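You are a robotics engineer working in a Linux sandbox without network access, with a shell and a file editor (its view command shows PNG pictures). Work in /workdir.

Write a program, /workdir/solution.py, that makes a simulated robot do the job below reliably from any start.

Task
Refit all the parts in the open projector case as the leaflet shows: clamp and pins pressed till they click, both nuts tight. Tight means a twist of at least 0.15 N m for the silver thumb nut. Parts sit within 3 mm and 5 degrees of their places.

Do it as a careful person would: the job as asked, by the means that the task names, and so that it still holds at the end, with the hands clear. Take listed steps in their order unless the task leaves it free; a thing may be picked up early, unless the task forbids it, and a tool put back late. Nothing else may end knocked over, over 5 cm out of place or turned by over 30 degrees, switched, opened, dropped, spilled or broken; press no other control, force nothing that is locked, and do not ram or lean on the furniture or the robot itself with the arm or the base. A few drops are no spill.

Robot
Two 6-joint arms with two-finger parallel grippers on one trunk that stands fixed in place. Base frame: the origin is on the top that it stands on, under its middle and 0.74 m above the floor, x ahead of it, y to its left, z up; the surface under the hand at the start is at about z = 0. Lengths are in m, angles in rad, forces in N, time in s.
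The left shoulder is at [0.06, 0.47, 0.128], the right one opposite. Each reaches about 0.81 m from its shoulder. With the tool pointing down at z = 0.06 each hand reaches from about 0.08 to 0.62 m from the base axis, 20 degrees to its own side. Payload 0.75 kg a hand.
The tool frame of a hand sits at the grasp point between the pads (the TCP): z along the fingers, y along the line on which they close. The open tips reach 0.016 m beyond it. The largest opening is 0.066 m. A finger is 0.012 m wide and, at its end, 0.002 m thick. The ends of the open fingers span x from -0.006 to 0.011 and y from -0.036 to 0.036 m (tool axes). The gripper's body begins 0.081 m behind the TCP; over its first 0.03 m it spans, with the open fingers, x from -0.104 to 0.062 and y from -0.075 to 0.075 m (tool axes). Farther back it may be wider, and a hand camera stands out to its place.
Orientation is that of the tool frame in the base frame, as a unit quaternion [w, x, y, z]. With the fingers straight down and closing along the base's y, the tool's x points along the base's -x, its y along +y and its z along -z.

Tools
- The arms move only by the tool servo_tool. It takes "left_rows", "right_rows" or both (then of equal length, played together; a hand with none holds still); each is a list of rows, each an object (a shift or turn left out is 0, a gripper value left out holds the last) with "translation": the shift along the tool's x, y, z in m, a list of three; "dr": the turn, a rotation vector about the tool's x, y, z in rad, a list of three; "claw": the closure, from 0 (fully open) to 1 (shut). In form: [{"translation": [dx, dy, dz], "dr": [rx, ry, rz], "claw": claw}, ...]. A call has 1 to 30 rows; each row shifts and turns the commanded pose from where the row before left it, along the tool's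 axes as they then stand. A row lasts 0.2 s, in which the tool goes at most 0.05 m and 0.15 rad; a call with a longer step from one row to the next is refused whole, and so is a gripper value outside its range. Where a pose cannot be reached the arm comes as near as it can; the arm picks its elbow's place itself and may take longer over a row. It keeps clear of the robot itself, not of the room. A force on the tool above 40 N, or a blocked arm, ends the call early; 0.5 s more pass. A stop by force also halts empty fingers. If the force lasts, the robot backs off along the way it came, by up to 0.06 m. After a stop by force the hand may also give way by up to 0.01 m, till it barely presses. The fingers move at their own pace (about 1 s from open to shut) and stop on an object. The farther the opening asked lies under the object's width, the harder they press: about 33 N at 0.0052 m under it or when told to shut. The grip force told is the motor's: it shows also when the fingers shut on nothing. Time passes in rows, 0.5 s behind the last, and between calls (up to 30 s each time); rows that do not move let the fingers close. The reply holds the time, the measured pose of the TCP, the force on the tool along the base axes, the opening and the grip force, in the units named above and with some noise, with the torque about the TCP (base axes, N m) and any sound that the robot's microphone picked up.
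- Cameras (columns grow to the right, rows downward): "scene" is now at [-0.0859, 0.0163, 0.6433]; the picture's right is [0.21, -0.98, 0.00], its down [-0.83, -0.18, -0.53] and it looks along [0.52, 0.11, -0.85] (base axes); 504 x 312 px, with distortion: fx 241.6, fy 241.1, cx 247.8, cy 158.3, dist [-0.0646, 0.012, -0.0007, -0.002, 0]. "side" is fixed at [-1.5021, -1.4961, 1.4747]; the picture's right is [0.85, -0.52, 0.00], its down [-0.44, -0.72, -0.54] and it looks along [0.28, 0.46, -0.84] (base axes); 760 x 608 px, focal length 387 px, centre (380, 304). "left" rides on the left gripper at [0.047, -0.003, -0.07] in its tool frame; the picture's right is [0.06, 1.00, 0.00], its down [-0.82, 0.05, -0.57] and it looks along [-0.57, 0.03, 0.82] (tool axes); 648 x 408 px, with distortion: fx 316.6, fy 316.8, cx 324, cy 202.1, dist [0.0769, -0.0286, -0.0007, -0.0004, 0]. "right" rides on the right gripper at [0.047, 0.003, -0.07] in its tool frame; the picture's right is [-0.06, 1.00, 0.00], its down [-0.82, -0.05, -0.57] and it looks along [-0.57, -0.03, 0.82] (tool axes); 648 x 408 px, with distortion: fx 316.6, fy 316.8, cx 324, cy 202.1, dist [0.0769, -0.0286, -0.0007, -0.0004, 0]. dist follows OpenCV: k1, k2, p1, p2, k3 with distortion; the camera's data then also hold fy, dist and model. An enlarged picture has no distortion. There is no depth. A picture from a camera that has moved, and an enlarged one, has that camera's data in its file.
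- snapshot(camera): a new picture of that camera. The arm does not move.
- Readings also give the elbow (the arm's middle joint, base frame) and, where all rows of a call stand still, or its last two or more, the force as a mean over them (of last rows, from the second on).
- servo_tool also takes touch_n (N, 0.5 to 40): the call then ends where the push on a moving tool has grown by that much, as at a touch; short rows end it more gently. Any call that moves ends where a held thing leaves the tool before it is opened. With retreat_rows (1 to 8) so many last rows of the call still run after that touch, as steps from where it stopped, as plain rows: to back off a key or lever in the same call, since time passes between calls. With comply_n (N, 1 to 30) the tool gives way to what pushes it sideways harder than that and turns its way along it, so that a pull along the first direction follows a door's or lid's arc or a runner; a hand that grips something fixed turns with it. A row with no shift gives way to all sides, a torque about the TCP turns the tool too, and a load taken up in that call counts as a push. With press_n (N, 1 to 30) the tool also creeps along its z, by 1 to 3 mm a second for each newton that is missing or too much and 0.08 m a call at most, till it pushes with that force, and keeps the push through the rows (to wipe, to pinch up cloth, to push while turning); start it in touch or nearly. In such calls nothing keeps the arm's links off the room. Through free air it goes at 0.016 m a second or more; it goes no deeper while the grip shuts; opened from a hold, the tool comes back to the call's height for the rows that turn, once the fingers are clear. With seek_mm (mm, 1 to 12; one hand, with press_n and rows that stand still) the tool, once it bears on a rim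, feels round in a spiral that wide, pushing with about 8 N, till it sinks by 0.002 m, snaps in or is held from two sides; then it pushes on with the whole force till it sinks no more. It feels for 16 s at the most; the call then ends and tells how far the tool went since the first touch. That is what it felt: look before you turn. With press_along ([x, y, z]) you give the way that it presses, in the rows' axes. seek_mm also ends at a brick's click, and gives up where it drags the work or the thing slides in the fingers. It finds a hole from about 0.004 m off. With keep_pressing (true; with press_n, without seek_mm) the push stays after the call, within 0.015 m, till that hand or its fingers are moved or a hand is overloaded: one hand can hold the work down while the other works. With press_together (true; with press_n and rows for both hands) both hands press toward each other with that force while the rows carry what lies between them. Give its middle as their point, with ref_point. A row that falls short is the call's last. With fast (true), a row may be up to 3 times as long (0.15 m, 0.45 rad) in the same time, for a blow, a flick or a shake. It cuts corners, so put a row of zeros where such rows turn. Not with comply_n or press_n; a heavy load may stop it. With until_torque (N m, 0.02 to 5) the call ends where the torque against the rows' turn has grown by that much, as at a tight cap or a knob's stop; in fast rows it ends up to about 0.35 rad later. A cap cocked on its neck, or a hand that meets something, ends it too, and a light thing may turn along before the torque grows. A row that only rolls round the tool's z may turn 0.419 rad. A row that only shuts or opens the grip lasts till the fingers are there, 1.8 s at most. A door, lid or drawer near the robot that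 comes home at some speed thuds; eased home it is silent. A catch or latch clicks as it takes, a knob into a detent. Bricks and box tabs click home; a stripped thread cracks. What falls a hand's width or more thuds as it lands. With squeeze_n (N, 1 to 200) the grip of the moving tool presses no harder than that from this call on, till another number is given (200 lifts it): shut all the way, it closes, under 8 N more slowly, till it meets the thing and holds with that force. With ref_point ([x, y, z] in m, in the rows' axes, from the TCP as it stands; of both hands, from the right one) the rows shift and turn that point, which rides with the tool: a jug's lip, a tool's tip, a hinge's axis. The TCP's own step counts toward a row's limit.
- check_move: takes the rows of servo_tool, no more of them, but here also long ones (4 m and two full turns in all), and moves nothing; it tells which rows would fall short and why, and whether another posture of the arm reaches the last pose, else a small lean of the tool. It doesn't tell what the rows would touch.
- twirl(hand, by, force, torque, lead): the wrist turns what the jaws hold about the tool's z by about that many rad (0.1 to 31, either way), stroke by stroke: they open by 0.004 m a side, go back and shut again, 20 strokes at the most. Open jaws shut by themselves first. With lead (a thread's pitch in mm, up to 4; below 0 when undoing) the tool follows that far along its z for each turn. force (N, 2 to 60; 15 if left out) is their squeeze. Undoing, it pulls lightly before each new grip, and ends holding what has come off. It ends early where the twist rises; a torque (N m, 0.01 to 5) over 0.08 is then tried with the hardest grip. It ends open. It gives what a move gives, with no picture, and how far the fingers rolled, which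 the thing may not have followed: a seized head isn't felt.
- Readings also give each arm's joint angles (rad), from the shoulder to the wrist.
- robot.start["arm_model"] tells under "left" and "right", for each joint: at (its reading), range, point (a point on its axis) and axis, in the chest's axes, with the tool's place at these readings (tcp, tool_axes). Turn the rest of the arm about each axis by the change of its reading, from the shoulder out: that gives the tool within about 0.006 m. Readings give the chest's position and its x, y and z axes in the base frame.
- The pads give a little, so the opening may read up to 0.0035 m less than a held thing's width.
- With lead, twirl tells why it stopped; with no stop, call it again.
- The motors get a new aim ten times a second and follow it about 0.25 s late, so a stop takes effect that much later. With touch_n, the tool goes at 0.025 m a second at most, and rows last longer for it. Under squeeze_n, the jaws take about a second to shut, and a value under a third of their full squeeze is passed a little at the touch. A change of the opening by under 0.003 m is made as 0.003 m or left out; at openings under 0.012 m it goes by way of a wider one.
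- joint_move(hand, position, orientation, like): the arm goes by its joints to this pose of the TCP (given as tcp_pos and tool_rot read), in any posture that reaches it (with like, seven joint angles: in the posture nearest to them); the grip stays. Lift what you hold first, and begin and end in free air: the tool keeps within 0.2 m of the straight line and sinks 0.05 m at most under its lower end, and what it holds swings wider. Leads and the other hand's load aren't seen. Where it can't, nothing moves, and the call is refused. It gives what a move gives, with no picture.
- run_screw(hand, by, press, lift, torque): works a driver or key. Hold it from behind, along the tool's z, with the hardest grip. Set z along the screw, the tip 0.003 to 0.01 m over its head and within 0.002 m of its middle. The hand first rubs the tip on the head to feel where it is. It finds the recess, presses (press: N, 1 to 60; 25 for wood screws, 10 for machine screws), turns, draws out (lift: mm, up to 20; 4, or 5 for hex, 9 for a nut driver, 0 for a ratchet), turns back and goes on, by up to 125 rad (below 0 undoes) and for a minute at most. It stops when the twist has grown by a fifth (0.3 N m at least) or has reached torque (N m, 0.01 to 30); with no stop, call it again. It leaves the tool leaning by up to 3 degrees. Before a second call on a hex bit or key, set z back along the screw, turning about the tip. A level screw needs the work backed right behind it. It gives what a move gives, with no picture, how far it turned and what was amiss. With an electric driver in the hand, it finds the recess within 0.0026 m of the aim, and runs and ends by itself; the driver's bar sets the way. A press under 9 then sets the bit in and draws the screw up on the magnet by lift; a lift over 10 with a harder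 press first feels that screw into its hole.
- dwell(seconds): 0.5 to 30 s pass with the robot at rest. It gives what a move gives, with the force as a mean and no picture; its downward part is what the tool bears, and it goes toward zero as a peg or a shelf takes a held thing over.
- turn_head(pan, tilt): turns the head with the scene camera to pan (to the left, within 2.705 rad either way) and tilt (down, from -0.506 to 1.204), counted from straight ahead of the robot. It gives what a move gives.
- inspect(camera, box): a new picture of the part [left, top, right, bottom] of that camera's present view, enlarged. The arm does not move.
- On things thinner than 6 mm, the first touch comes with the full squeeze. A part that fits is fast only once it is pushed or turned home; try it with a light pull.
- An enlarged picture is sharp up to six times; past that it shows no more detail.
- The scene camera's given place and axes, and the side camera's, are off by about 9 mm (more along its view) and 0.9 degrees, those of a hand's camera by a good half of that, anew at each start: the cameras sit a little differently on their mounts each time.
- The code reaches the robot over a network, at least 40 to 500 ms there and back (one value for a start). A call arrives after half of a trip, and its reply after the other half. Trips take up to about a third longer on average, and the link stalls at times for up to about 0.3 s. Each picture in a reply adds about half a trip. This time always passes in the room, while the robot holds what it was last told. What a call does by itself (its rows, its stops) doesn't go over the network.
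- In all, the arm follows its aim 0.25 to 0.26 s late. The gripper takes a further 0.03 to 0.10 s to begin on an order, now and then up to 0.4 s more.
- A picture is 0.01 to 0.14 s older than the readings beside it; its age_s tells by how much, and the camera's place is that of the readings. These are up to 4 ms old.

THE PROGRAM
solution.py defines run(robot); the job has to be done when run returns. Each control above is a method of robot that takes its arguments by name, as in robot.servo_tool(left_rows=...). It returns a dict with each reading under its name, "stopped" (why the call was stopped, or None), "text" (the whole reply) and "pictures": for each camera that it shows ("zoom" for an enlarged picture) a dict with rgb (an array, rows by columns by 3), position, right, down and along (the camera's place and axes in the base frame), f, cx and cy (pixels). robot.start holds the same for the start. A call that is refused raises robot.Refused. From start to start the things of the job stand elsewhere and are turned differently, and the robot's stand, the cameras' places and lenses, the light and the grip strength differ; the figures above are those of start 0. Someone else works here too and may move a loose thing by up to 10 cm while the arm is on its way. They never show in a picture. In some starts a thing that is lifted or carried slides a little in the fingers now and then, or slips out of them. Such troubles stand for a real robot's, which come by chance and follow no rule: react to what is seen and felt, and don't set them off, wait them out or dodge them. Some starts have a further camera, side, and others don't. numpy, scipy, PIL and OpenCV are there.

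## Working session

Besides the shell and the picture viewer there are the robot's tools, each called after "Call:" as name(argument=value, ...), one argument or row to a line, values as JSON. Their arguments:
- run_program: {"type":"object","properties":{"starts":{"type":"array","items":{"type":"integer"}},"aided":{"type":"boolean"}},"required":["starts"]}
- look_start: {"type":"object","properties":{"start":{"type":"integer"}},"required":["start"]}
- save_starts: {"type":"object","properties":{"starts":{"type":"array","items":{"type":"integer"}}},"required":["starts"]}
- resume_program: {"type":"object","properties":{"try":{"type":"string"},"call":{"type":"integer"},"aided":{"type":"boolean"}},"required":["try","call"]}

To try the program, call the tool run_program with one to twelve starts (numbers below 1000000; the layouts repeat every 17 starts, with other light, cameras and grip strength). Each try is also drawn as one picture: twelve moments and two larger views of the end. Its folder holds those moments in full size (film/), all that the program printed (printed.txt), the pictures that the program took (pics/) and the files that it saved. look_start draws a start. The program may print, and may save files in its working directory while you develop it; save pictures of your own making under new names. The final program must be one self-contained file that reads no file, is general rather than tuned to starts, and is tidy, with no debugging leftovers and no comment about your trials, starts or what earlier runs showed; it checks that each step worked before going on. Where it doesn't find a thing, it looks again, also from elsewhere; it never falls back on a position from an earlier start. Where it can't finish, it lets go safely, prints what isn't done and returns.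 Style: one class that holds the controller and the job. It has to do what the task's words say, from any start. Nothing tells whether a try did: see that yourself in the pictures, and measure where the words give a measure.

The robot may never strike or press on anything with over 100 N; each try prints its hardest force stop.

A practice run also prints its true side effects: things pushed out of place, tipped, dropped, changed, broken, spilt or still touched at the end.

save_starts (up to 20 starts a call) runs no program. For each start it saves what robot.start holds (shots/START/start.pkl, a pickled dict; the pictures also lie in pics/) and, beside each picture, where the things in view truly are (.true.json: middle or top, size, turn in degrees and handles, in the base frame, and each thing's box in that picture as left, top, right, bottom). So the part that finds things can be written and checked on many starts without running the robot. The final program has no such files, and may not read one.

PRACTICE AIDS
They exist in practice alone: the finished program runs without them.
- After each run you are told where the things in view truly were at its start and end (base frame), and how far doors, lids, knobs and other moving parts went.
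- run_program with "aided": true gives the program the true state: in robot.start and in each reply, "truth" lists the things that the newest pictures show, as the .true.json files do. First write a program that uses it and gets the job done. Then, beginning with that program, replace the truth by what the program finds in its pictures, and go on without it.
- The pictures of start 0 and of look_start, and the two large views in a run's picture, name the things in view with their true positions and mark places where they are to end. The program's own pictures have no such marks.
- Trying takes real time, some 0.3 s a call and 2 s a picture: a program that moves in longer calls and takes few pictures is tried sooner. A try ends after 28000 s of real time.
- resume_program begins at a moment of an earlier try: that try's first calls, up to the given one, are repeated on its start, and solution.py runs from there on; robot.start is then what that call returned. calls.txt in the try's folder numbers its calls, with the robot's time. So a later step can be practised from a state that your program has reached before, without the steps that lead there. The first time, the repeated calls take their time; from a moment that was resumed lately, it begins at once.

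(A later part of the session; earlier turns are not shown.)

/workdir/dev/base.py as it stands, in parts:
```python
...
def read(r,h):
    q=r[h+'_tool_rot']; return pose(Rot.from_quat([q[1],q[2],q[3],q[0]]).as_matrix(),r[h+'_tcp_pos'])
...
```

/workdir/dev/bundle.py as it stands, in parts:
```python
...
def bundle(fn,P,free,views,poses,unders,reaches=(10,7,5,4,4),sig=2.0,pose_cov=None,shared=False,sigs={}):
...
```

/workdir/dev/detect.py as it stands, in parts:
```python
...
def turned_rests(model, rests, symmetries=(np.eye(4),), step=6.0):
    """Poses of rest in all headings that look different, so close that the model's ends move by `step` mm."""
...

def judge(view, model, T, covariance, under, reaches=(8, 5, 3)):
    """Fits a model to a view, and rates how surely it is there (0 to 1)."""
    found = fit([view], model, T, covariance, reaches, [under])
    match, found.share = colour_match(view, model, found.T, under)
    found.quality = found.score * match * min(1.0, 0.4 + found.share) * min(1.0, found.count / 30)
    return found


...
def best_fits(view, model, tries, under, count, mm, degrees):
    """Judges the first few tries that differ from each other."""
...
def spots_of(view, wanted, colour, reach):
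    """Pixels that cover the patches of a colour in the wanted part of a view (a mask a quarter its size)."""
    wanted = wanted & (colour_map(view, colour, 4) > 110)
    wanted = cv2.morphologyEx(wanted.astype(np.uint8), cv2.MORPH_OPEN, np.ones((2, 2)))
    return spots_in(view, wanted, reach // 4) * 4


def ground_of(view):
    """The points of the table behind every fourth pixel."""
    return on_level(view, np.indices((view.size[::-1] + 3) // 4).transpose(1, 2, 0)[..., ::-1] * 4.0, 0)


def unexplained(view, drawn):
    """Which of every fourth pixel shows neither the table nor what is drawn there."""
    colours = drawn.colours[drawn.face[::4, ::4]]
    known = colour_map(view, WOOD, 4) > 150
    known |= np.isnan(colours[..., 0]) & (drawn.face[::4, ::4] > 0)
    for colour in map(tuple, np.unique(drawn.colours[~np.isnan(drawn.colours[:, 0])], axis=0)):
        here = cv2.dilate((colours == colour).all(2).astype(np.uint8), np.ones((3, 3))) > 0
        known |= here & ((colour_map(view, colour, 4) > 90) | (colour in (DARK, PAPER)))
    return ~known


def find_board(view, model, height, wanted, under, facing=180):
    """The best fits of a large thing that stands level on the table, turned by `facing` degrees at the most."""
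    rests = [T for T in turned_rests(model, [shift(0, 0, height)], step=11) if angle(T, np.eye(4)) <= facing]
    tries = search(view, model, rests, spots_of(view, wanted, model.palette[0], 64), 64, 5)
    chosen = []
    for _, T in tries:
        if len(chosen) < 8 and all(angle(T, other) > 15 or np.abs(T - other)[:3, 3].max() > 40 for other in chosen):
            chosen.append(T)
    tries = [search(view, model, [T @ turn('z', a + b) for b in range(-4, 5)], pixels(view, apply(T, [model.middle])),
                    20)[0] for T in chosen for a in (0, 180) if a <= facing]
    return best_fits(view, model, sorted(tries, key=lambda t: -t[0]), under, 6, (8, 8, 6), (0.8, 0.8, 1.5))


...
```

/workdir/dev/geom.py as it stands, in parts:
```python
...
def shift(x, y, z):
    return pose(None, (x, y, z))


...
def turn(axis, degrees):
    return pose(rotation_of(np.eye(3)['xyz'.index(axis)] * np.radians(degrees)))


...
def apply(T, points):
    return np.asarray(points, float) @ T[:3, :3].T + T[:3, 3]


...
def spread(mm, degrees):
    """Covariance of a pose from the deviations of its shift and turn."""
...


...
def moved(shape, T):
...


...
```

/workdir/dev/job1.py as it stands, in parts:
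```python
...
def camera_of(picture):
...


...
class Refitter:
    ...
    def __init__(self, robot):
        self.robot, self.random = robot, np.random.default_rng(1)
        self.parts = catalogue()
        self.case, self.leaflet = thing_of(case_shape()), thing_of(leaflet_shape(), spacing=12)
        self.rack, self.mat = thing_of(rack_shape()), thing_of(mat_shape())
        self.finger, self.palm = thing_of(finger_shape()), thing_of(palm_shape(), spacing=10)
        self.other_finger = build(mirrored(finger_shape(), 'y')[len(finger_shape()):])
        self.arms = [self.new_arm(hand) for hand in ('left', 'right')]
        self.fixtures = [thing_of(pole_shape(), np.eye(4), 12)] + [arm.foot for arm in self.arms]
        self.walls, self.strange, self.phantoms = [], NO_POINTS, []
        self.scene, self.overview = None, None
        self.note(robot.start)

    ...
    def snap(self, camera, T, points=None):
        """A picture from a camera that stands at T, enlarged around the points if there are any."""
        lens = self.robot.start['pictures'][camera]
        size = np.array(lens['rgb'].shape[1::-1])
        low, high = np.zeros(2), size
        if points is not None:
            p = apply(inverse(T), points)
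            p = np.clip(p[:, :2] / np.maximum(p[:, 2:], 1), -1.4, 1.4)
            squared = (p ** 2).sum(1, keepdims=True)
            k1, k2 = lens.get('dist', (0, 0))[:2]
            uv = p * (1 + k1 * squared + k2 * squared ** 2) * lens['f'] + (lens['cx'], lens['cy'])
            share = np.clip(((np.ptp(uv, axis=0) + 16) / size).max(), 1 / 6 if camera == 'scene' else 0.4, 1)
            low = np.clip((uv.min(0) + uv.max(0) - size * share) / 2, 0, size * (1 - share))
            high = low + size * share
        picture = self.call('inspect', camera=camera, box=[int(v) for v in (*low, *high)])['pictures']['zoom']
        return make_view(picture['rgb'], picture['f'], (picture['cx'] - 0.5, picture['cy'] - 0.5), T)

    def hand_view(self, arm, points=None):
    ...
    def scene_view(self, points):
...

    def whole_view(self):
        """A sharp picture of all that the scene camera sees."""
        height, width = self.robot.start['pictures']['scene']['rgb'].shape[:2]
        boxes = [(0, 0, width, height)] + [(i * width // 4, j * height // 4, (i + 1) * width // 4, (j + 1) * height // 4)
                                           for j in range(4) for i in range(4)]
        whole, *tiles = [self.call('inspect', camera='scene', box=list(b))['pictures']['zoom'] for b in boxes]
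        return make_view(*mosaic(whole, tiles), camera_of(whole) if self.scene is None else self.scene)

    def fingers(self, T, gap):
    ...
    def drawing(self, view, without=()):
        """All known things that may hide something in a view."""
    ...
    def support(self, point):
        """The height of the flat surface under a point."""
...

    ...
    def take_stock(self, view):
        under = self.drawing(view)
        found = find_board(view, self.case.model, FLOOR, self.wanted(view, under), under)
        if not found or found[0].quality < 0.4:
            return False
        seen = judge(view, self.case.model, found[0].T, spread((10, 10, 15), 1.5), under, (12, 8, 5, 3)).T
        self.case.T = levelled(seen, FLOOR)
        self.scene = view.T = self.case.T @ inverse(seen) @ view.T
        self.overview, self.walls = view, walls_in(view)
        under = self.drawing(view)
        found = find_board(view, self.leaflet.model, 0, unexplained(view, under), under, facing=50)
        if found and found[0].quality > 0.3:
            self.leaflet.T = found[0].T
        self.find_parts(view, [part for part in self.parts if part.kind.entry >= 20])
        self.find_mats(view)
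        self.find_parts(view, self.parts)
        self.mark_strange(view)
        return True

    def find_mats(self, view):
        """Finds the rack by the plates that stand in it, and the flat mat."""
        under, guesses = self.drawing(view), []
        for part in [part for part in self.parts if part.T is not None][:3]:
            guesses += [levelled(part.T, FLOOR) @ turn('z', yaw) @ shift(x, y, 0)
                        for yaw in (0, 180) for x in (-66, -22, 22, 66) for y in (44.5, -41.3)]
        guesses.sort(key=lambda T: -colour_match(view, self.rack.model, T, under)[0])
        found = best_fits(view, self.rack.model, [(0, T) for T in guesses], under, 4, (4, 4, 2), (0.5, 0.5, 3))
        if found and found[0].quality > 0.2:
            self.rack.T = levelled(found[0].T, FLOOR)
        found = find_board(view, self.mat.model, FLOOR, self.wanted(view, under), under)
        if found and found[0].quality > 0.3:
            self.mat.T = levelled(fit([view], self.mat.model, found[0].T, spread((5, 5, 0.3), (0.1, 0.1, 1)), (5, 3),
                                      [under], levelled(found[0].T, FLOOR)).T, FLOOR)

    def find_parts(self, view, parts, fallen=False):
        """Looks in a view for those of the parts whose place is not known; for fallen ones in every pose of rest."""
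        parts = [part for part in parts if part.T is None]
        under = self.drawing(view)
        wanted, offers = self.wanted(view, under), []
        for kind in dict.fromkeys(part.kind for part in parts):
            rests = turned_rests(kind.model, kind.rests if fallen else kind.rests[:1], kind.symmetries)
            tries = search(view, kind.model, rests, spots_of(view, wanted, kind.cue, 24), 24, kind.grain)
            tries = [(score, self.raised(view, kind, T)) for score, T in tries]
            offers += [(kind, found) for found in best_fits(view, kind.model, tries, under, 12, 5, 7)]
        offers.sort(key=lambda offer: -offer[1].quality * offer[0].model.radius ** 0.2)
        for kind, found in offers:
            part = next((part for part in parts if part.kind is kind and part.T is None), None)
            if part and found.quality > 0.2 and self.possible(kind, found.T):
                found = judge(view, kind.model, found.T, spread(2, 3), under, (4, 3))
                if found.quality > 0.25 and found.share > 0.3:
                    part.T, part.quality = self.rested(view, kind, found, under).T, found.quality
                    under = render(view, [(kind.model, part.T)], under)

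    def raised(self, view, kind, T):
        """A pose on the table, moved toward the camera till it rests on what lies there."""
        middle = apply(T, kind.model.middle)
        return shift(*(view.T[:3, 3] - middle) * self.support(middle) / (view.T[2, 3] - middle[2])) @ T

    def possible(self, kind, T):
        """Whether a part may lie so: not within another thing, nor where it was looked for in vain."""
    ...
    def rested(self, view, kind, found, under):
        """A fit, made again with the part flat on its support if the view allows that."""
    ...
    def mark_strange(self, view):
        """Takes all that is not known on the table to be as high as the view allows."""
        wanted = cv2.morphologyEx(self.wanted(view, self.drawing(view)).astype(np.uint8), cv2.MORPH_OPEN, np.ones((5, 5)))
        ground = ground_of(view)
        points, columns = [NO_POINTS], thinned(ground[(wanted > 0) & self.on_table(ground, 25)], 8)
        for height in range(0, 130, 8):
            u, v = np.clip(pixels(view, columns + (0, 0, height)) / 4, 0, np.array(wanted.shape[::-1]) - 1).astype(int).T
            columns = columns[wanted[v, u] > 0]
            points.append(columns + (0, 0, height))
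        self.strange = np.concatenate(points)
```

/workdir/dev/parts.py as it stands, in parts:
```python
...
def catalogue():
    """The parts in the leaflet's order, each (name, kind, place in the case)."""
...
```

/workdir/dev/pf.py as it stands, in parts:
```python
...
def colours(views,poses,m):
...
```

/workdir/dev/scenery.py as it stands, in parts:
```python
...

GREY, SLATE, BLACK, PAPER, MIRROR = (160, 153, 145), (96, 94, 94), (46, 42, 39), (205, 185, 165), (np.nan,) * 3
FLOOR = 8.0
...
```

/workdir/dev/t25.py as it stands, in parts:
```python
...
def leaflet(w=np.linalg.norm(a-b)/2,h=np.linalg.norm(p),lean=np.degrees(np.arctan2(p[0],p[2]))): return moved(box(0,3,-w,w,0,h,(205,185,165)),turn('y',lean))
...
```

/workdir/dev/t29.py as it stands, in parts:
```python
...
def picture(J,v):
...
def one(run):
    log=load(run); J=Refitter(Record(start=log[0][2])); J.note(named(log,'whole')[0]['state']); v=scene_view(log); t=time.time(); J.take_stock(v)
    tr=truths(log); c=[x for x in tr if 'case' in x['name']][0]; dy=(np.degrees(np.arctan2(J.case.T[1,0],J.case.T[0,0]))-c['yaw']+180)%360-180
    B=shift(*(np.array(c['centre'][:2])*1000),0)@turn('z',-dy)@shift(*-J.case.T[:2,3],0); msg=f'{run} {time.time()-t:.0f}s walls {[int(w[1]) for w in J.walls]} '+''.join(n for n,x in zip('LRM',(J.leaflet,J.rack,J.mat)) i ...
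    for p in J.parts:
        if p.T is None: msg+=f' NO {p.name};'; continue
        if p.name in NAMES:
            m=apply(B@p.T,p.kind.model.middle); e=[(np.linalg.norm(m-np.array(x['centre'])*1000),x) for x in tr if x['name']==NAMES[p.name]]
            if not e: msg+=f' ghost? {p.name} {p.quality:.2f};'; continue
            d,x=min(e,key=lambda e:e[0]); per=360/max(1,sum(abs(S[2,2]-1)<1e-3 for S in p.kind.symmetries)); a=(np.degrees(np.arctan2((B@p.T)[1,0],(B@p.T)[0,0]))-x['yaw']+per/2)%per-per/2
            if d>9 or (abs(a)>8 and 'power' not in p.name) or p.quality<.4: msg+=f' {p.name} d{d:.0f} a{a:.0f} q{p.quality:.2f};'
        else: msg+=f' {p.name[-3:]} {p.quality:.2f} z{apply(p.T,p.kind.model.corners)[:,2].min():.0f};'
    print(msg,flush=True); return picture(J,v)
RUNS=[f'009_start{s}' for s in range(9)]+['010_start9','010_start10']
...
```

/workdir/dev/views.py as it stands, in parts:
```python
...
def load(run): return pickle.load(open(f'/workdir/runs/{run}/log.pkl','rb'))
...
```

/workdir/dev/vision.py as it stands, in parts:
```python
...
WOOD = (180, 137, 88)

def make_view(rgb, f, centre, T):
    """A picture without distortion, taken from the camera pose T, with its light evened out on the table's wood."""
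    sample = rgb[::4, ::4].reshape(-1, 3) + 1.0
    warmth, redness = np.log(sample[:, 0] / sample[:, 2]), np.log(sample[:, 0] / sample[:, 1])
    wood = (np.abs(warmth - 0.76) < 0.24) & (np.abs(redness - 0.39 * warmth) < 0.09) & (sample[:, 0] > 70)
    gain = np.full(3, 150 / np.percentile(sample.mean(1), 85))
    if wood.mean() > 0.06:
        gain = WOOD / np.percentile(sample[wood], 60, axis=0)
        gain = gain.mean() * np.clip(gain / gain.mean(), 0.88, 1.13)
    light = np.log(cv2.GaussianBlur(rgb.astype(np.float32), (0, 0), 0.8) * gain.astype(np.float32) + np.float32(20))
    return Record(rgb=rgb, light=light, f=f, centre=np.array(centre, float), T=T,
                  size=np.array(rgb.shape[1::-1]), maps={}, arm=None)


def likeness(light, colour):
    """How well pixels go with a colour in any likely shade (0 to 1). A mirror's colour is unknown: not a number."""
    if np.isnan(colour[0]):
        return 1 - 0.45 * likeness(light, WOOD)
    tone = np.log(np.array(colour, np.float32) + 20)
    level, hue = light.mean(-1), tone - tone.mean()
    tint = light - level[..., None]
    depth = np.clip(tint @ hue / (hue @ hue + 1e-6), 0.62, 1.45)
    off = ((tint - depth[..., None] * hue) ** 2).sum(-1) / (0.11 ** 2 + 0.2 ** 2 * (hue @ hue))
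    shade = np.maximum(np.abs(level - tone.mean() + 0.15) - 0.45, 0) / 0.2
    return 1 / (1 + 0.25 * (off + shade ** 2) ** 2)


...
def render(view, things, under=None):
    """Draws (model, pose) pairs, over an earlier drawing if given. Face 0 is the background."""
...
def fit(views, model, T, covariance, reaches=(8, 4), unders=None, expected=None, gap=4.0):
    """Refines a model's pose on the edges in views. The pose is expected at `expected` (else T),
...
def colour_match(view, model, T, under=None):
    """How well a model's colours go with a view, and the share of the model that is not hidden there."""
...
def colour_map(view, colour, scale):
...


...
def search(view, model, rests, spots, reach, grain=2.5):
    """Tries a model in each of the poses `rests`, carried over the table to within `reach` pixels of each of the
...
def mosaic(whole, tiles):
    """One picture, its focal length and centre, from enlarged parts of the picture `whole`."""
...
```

View /workdir/v/a.png

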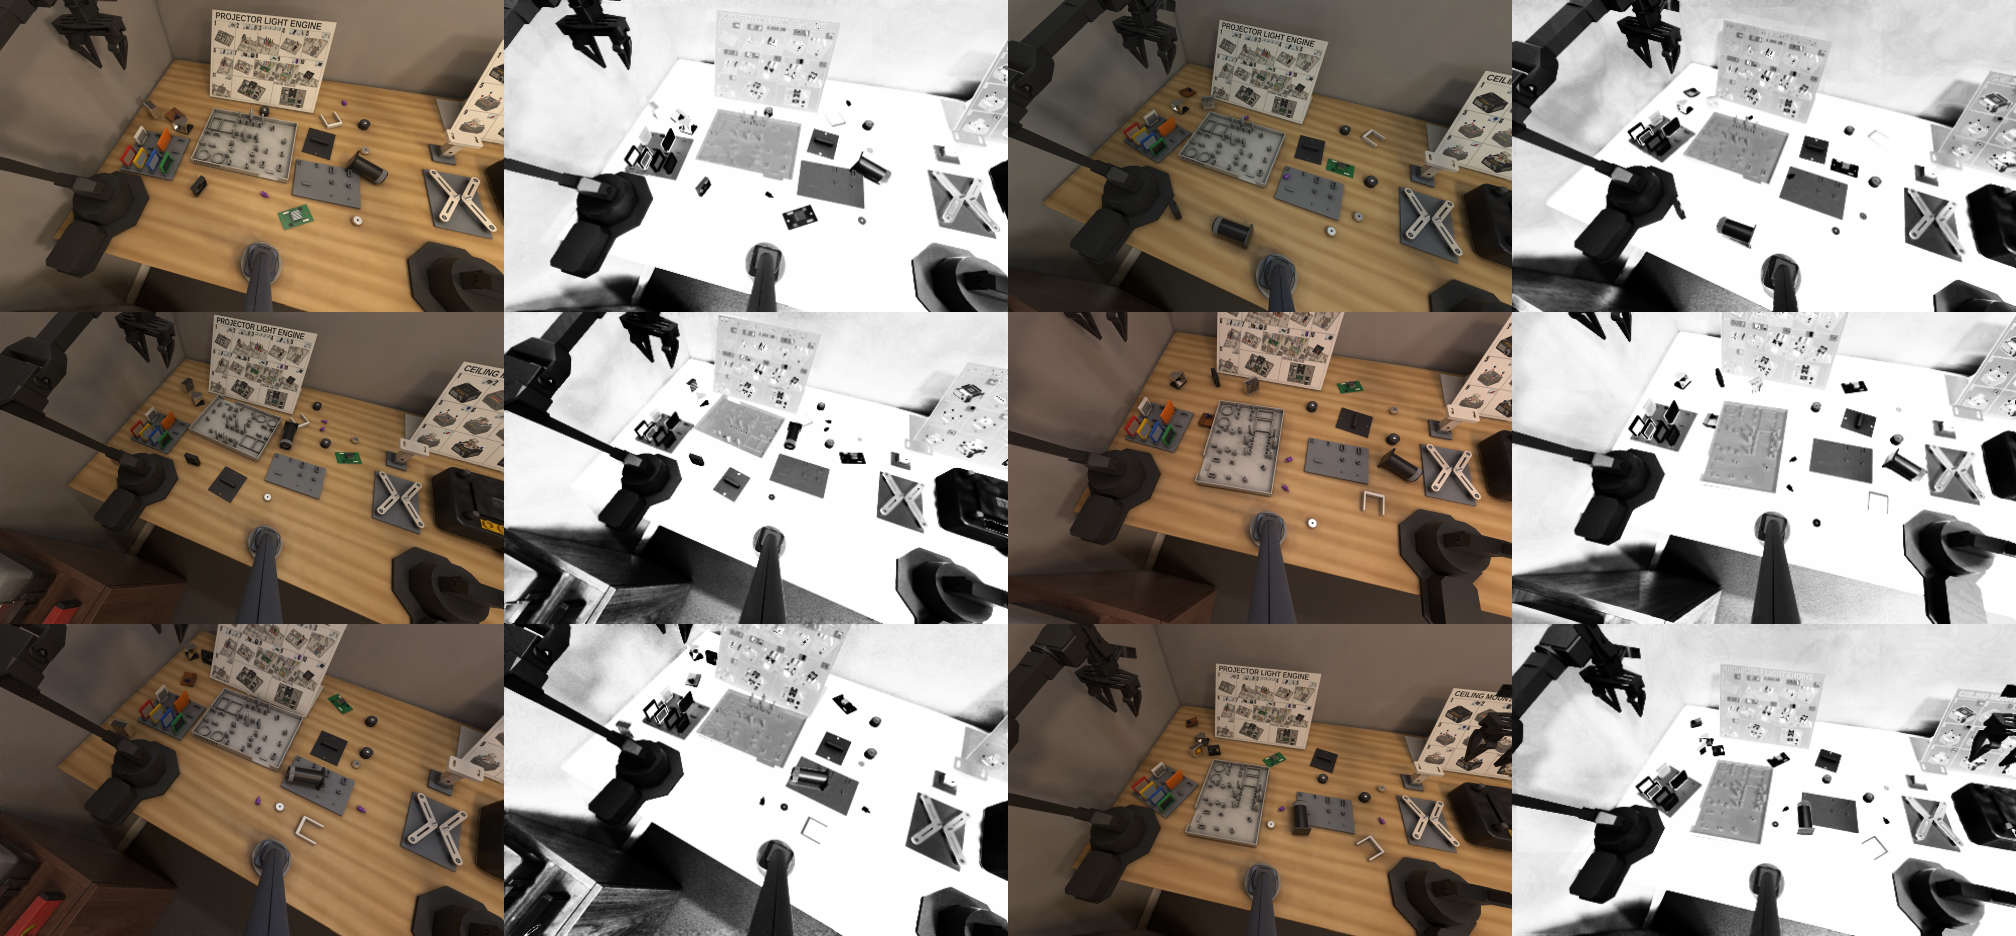

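```bash
cd /workdir/dev; python - <<'E'
s=open('vision.py').read()
a=s.index('def make_view'); b=s.index('    tone = np.log(np.array(colour')
s=s[:a]+'''def make_view(rgb, f, centre, T, cast=1.0):
    """A picture without distortion, taken from the camera pose T, with its light evened out on the table's wood.
    Where it shows too little wood, the camera's colour cast is taken as given."""
    sample = rgb[::4, ::4].reshape(-1, 3) * cast + 1.0
    warmth, redness = np.log(sample[:, 0] / sample[:, 2]), np.log(sample[:, 0] / sample[:, 1])
    wood = (np.abs(warmth - 0.76) < 0.22) & (np.abs(redness - 0.39 * warmth) < 0.09) & (sample[:, 0] > 60)
    gain = cast * np.full(3, 165 / np.percentile(sample.mean(1), 90))
    if wood.mean() > 0.06:
        gain = WOOD / np.percentile(sample[wood], 60, axis=0)
        gain = cast * gain.mean() * np.clip(gain / gain.mean(), 0.88, 1.13)
    light = np.log(cv2.GaussianBlur(rgb.astype(np.float32), (0, 0), 0.8) * gain.astype(np.float32) + np.float32(20))
    return Record(rgb=rgb, light=light, f=f, centre=np.array(centre, float), T=T, size=np.array(rgb.shape[1::-1]),
                  cast=gain / gain.mean() if wood.mean() > 0.35 else cast, maps={}, arm=None)


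def likeness(light, colour):
    """How well pixels go with a colour in any likely shade (0 to 1). A mirror's colour is unknown: not a number."""
    if np.isnan(colour[0]):
        return 1 - 0.4 * likeness(light, WOOD)
    if colour == WOOD:
        red, green, blue = np.moveaxis(np.log(np.exp(light) - 18), -1, 0)
        off = ((red - blue - 0.76) / 0.2) ** 2 + ((red - green - 0.385 * (red - blue)) / 0.055) ** 2
        return 1 / (1 + (off + (np.maximum(4.3 - red, 0) / 0.2) ** 2) ** 3)
'''+s[b:]
open('vision.py','w').write(s)
s=open('scenery.py').read()
s=s.replace("(46, 42, 39), (205","(44, 38, 33), (205")
open('scenery.py','w').write(s)
s=open('job1.py').read()
s=s.replace("""        return make_view(picture['rgb'], picture['f'], (picture['cx'] - 0.5, picture['cy'] - 0.5), T)
""","""        centre = (picture['cx'] - 0.5, picture['cy'] - 0.5)
        view = make_view(picture['rgb'], picture['f'], centre, T, self.casts[camera])
        self.casts[camera] = view.cast
        return view
""").replace("""        self.scene, self.overview = None, None
""","""        self.scene, self.overview, self.casts = None, None, dict.fromkeys(('scene', 'left', 'right'), 1.0)
""").replace("""        return make_view(*mosaic(whole, tiles), camera_of(whole) if self.scene is None else self.scene)
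""","""        view = make_view(*mosaic(whole, tiles), camera_of(whole) if self.scene is None else self.scene)
        self.casts['scene'] = view.cast
        return view
""").replace("""        self.find_mats(view)
""","""        self.find_mats(view)
        for part in self.parts:
            part.T = None
""")
open('job1.py','w').write(s)
s=open('detect.py').read()
s=s.replace("colour_map(view, WOOD, 4) > 150","colour_map(view, WOOD, 4) > 100")
open('detect.py','w').write(s)
E
export OMP_NUM_THREADS=1 OPENBLAS_NUM_THREADS=1; sed -i "s/^    tr=truths(log); c=/    if J.case.T is None: print(run,'NO CASE'); return np.zeros((400,900,3),np.uint8)\n    tr=truths(log); c=/" t29.py; time python t29.py
```

```text
009_start0 24s walls [770, 575]  amp 0.73 z-0; pin 0.53 z0; pin 0.45 z0; nut 0.72 z0; nut 0.71 z0;
009_start2 24s walls [788, 734]  amp 0.79 z-0; filter d1141 a-20 q0.65; power board d690 a-68 q0.28; pin 0.56 z-0; pin 0.54 z0; nut 0.82 z0; nut 0.72 z-0;
009_start3 22s walls [776, 575]  amp 0.73 z-0; filter d1168 a-26 q0.76; pin 0.56 z-1; pin 0.48 z-0; nut 0.75 z0; nut 0.68 z-0;
009_start1 24s walls [779, 734]  amp 0.88 z-0; power board d9 a-122 q0.37; pin 0.73 z8; pin 0.41 z0; nut 0.80 z2; nut 0.77 z0;
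009_start4 23s walls [782, 611]  lens barrel d262 a-108 q0.28; amp 0.83 z-0; filter d635 a-10 q0.63; pin 0.59 z-0; pin 0.48 z-0; nut 0.79 z-0; nut 0.72 z0;
009_start6 24s walls [779, 623]  amp 0.88 z-0; filter d700 a6 q0.67; pin 0.51 z-0; pin 0.39 z0; nut 0.70 z0; nut 0.72 z0;
009_start5 24s walls [773, 623]  amp 0.82 z-2; filter d687 a-18 q0.65; pin 0.53 z-0; pin 0.57 z0; nut 0.72 z-0; nut 0.74 z0;
009_start7 23s walls [782, 743]  lens barrel d14 a-6 q0.42; amp 0.90 z-0; filter d560 a-3 q0.63; pin 0.55 z-0; pin 0.40 z-0; nut 0.72 z0; nut 0.70 z0;
009_start8 23s walls [773, 629]  amp 0.86 z-1; filter d385 a23 q0.73; pin 0.60 z-0; pin 0.55 z0; nut 0.80 z5; nut 0.71 z0;
010_start10 21s walls [776, 674]  amp 0.76 z-0; pin 0.56 z-0; pin 0.50 z-0; nut 0.71 z2; nut 0.72 z0;
010_start9 21s walls [788, 593]  amp 0.75 z-0; filter d1150 a-8 q0.66; pin 0.58 z-0; pin 0.57 z-0; nut 0.78 z1; nut 0.72 z-1;
real	2m28.673s
user	4m32.665s
sys	0m1.263s
```

View /workdir/v/a.png

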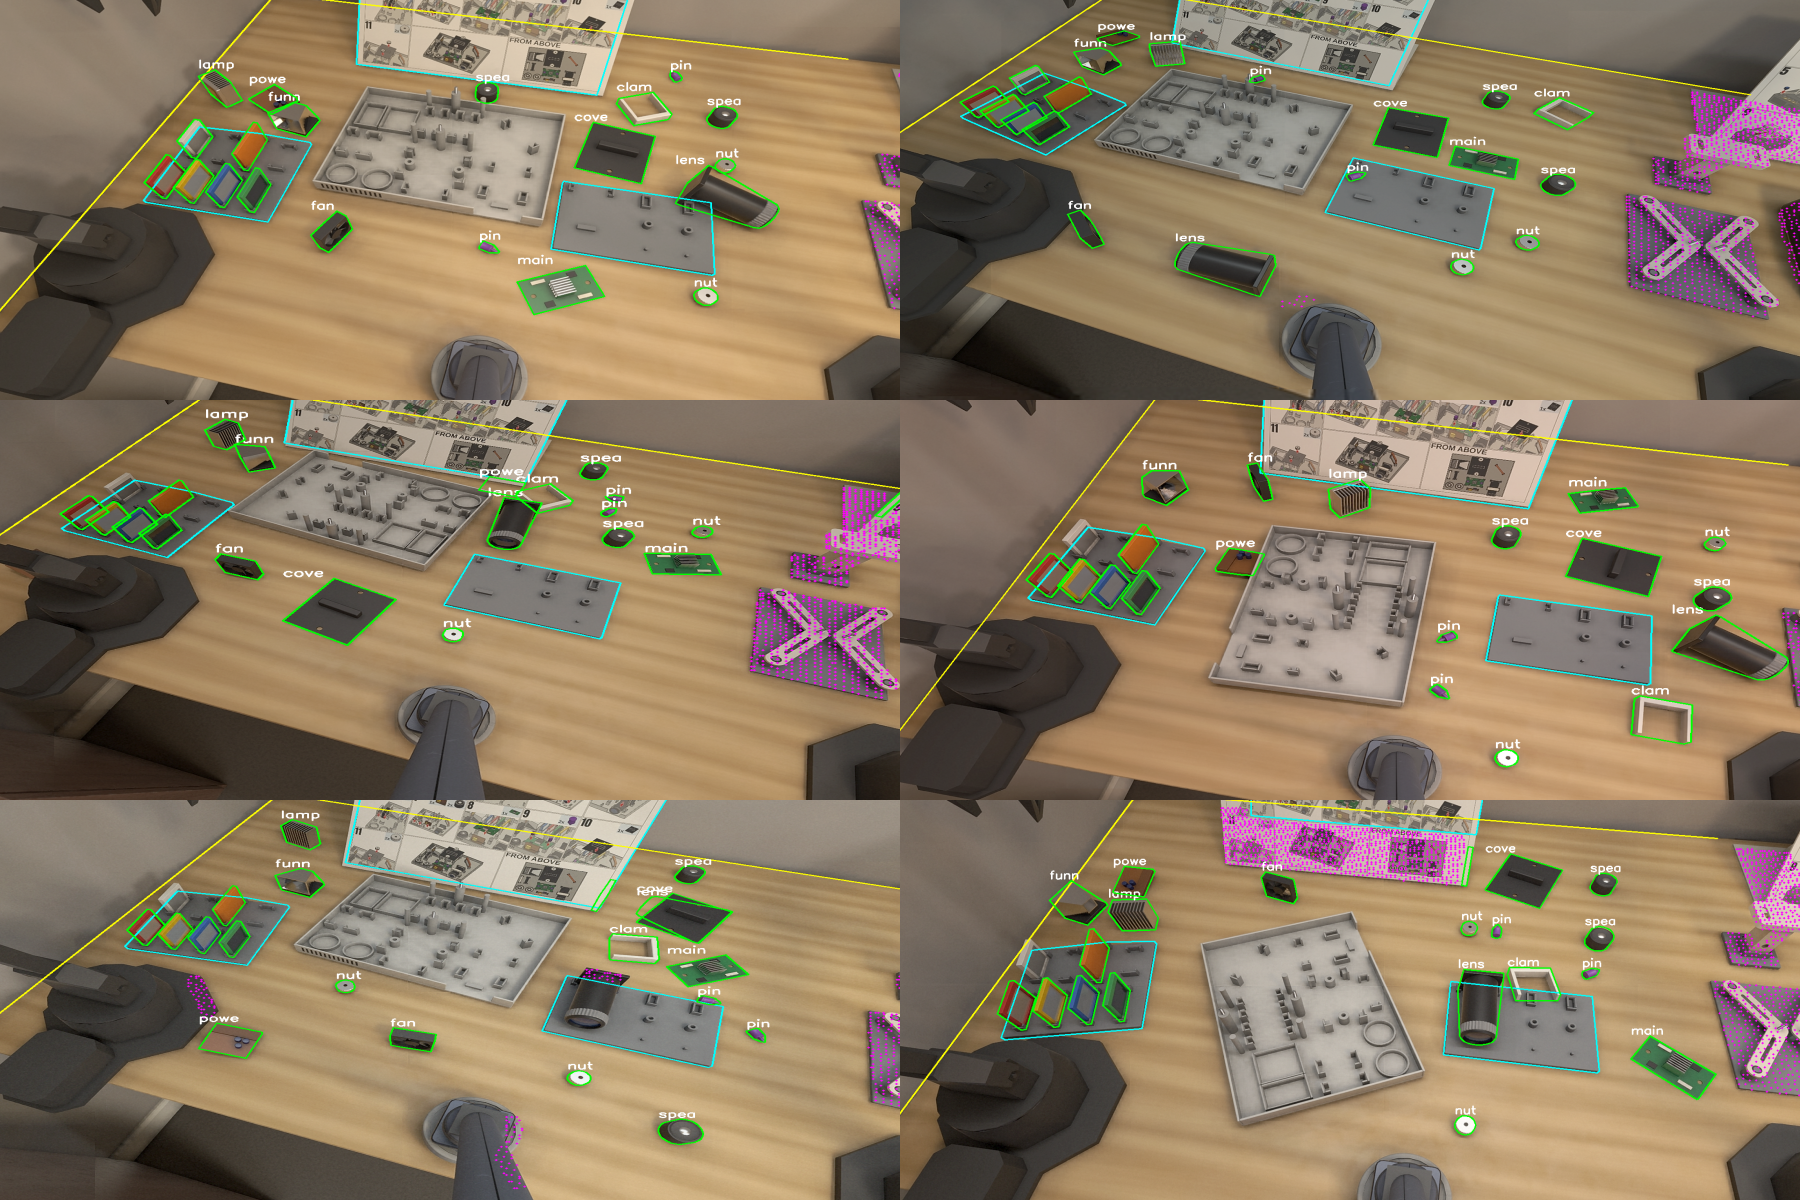

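```bash
cd /workdir/dev; python - <<'E'
s=open('job1.py').read()
a=s.index("        if found and found[0].quality > 0.3:\n            self.leaflet"); b=s.index("    def find_mats")
s=s[:a]+'''        self.leaflet.T = next((f.T for f in sorted(found, key=lambda f: -f.quality * f.share) if f.quality > 0.3), None)
        self.find_parts(view, [part for part in self.parts if part.kind.entry > 20], 0)
        self.find_mats(view)
        for part in self.parts:
            part.T = None
        for effort in (0, 1):
            self.find_parts(view, self.parts, effort)
        self.mark_strange(view)
        return True

'''+s[b:]
a=s.index("    def find_parts"); b=s.index("    def raised")
s=s[:a]+'''    def find_parts(self, view, parts, effort):
        """Looks in a view for those of the parts whose place is not known: with effort 0 as they usually lie,
        with 1 also leaning, with 2 also fallen over."""
        parts = [part for part in parts if part.T is None]
        if not parts:
            return
        under = self.drawing(view)
        wanted, offers = self.wanted(view, under) & (ground_of(view)[..., 1] > -470), []
        for kind in dict.fromkeys(part.kind for part in parts):
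            rests = kind.rests if effort == 2 else kind.rests[:1]
            if effort and not kind.round:
                rests = rests + [leaning(kind.model, rest, axis, degrees) for rest in rests[:2] for axis in 'xy'
                                 for degrees in (-14, 14)]
            tries = search(view, kind.model, turned_rests(kind.model, rests, kind.symmetries),
                           spots_of(view, wanted, kind.cue, 24), 24, kind.grain)
            tries = [(score, self.raised(view, kind, T)) for score, T in tries]
            for found in best_fits(view, kind.model, tries, under, 12, 5, 7):
                if found.quality > 0.25 and covered(view, wanted, kind.model, found.T) > 0.25 * found.share:
                    offers.append((kind, found))
        offers.sort(key=lambda offer: -offer[1].quality * offer[1].count ** 0.3)
        for kind, found in offers:
            part = next((part for part in parts if part.kind is kind and part.T is None), None)
            if part and self.possible(kind, found.T):
                found = judge(view, kind.model, found.T, spread(2, 3), under, (4, 3))
                if found.quality > (0.36 if effort else 0.48) and found.share > 0.3:
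                    found = self.rested(view, kind, found, under)
                    part.T, part.quality = found.T, found.quality
                    under = render(view, [(kind.model, part.T)], under)

'''+s[b:]
open('job1.py','w').write(s)
s=open('detect.py').read()
s=s.replace("np.ones((3, 3))) > 0\n        known |= here","np.ones((7, 7) if colour == DARK else (3, 3))) > 0\n        known |= here")
s=s.replace('''        here = cv2.dilate((colours == colour).all(2).astype(np.uint8), np.ones((7, 7) if colour == DARK else (3, 3))) > 0
        known |= here & ((colour_map(view, colour, 4) > 90) | (colour in (DARK, PAPER)))
''','''        rough = colour in (DARK, PAPER)
        here = cv2.dilate((colours == colour).all(2).astype(np.uint8), np.ones((3 + 4 * rough,) * 2)) > 0
        known |= here & ((colour_map(view, colour, 4) > 90) | rough)
''')
s=s.replace('''def judge(''','''def leaning(model, rest, axis, degrees):
    T = turn(axis, degrees) @ rest
    return shift(0, 0, -apply(T, model.corners)[:, 2].min()) @ T


def judge(''').replace('''def find_board(''','''def covered(view, wanted, model, T):
    """The share of a model's picture that lies in the wanted part of a view."""
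    small = Record(f=view.f / 4, centre=view.centre / 4, size=np.array(wanted.shape[::-1]), T=view.T)
    shown = render(small, [(model, T)]).face > 0
    return (wanted & shown).sum() / max(shown.sum(), 1)


def find_board(''')
open('detect.py','w').write(s)
E
export OMP_NUM_THREADS=1 OPENBLAS_NUM_THREADS=1; sed -i "s/else: msg+=f' {p.name\[-3:\]}/elif p.quality<.45: msg+=f' {p.name[-3:]}/; s/(abs(a)>8 and 'power' not in p.name) or p.quality<.4/(abs(a)>8 and 'power' not in p.name and not p.kind.round) or p.quality<.43/; s/print(msg,flush=True)/print(msg,J.leaflet.T[:2,3].round(),flush=True)/" t29.py; time python t29.py
```

```text
009_start2 24s walls [788, 734]  NO power board; [592. 277.]
009_start0 25s walls [770, 575]  pin 0.45 z0; [579. 109.]
009_start3 21s walls [776, 575]  [565. 108.]
009_start1 26s walls [779, 734]  pin 0.42 z0; [587. 298.]
009_start4 26s walls [782, 611]  NO lens barrel; [564. 151.]
009_start6 24s walls [779, 623]  pin 0.39 z0; [592. 183.]
009_start5 23s walls [773, 623]  [569. 162.]
009_start7 27s walls [782, 743]  NO lens barrel; pin 0.38 z-0; [514. 338.]
009_start8 25s walls [773, 629]  [584. 171.]
010_start10 22s walls [776, 674]  [582. 225.]
010_start9 22s walls [788, 593]  [599. 126.]
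real	2m34.296s
user	4m45.354s
sys	0m1.666s
```

```bash
cd /workdir/dev; python - <<'E'
s=open('detect.py').read()
s=s.replace('''        known |= here & ((colour_map(view, colour, 4) > 90) | rough)
''','''        here &= (colour_map(view, colour, 4) > 90) | rough
        if colour in (SLATE, GREY) and here.any():
            level = view.light[::4, ::4, 1]
            here &= level > np.median(level[here]) - 0.25
        known |= here
''')
open('detect.py','w').write(s)
s=open('job1.py').read()
s=s.replace("""        for height in range(0, 130, 8):
""","""        columns = columns[np.array([not self.support(point) for point in columns], bool)]
        for height in range(0, 130, 8):
""")
open('job1.py','w').write(s)
E
sed -i "s/^    print(msg,J.leaflet/    pickle.dump((J.scene,J.case.T,[p.T for p in J.parts],J.leaflet.T,J.rack.T,J.mat.T,J.walls,J.strange),open(f'..\/runs\/{run}\/stock.pkl','wb'))\n    print(msg,J.leaflet/" t29.py
export OMP_NUM_THREADS=1 OPENBLAS_NUM_THREADS=1; python t29.py
cat > t31.py <<'E'
from t29 import *
from pf import colours,bundle
import io,contextlib
P=catalogue(); D={}
for run in RUNS:
    v=scene_view(load(run)); s=pickle.load(open(f'../runs/{run}/stock.pkl','rb')); v.T=s[0]
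    for p,T in zip(P,s[2]):
        if T is not None: D.setdefault(p.kind,(p.name,[]))[1].append((v,T))
for k,(name,l) in D.items():
    vs,Ts=zip(*l); print(name,end=' ')
    if k.round:
        def fn(r=1.,h=1.): return moved(k.model.shape,np.diag([r,r,h,1]))
        with contextlib.redirect_stdout(io.StringIO()): Q,_=bundle(fn,dict(r=1.,h=1.),['r','h'],vs,Ts,[None]*len(vs),sig=.1,pose_cov=spread((1,1,.1) if 'pin' not in name else .7,.1),reaches=(4,3,3))
        print(np.round(list(Q.values()),3),end=' ')
    print('%.2f %.2f'%(np.mean([fit([v],k.model,T,spread(.1,.1),(3,)).score for v,T in l]),np.mean([colour_match(v,k.model,T)[0] for v,T in l])))
    if any(x in name for x in('pin','power','blue','red','green','yellow','speaker')): colours(vs,Ts,k.model)
E
python t31.py | grep -v nan
```

```text
009_start2 26s walls [788, 734]  NO power board; [592. 277.]
009_start0 28s walls [770, 575]  pin 0.45 z0; [579. 109.]
009_start3 26s walls [776, 575]  [565. 108.]
009_start1 30s walls [779, 734]  pin 0.42 z0; [587. 298.]
009_start4 26s walls [782, 611]  [564. 151.]
009_start6 27s walls [779, 623]  pin 0.39 z0; [592. 183.]
009_start5 27s walls [773, 623]  [569. 162.]
009_start7 27s walls [782, 743]  pin 0.38 z-0; [518. 339.]
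009_start8 30s walls [773, 629]  [584. 171.]
010_start10 25s walls [776, 674]  [582. 225.]
010_start9 25s walls [788, 593]  [599. 126.]
funnel 0.76 0.86
lamp block 0.68 0.86
blue lens 0.66 0.87
    (55, 90, 160) 9160 [[21, 35, 54], [32, 51, 89], [44, 71, 128]]
red glass 0.62 0.87
    (190, 45, 35) 10029 [[78, 20, 13], [116, 28, 19], [144, 42, 28]]
green panel 0.61 0.85
    (55, 125, 55) 8930 [[31, 61, 32], [42, 89, 42], [48, 112, 55]]
    (45, 42, 35) 12360 [[25, 25, 21], [34, 32, 27], [42, 39, 35]]
yellow lens 0.65 0.87
    (215, 165, 28) 9758 [[74, 62, 8], [134, 94, 15], [173, 125, 32]]
lens barrel 0.75 0.88
mirror 0.76 0.96
clamp 0.82 0.94
fan 0.66 0.86
filter 0.65 0.88
power board 0.74 0.94
    (128, 80, 52) 21598 [[72, 41, 21], [91, 53, 26], [114, 71, 52]]
    (52, 50, 76) 644 [[30, 30, 49], [38, 37, 60], [76, 75, 93]]
first speaker [0.991 0.909] 0.61 0.84
    (44, 38, 33) 785 [[29, 22, 14], [35, 26, 19], [68, 56, 42]]
    (160, 150, 142) 1630 [[99, 87, 78], [123, 111, 100], [218, 209, 204]]
main board 0.75 0.88
first pin [0.971 0.986] 0.66 0.77
    (106, 52, 118) 443 [[65, 33, 49], [76, 38, 58], [89, 47, 82]]
cover 0.77 0.96
first nut [1.022 1.015] 0.77 0.93
```

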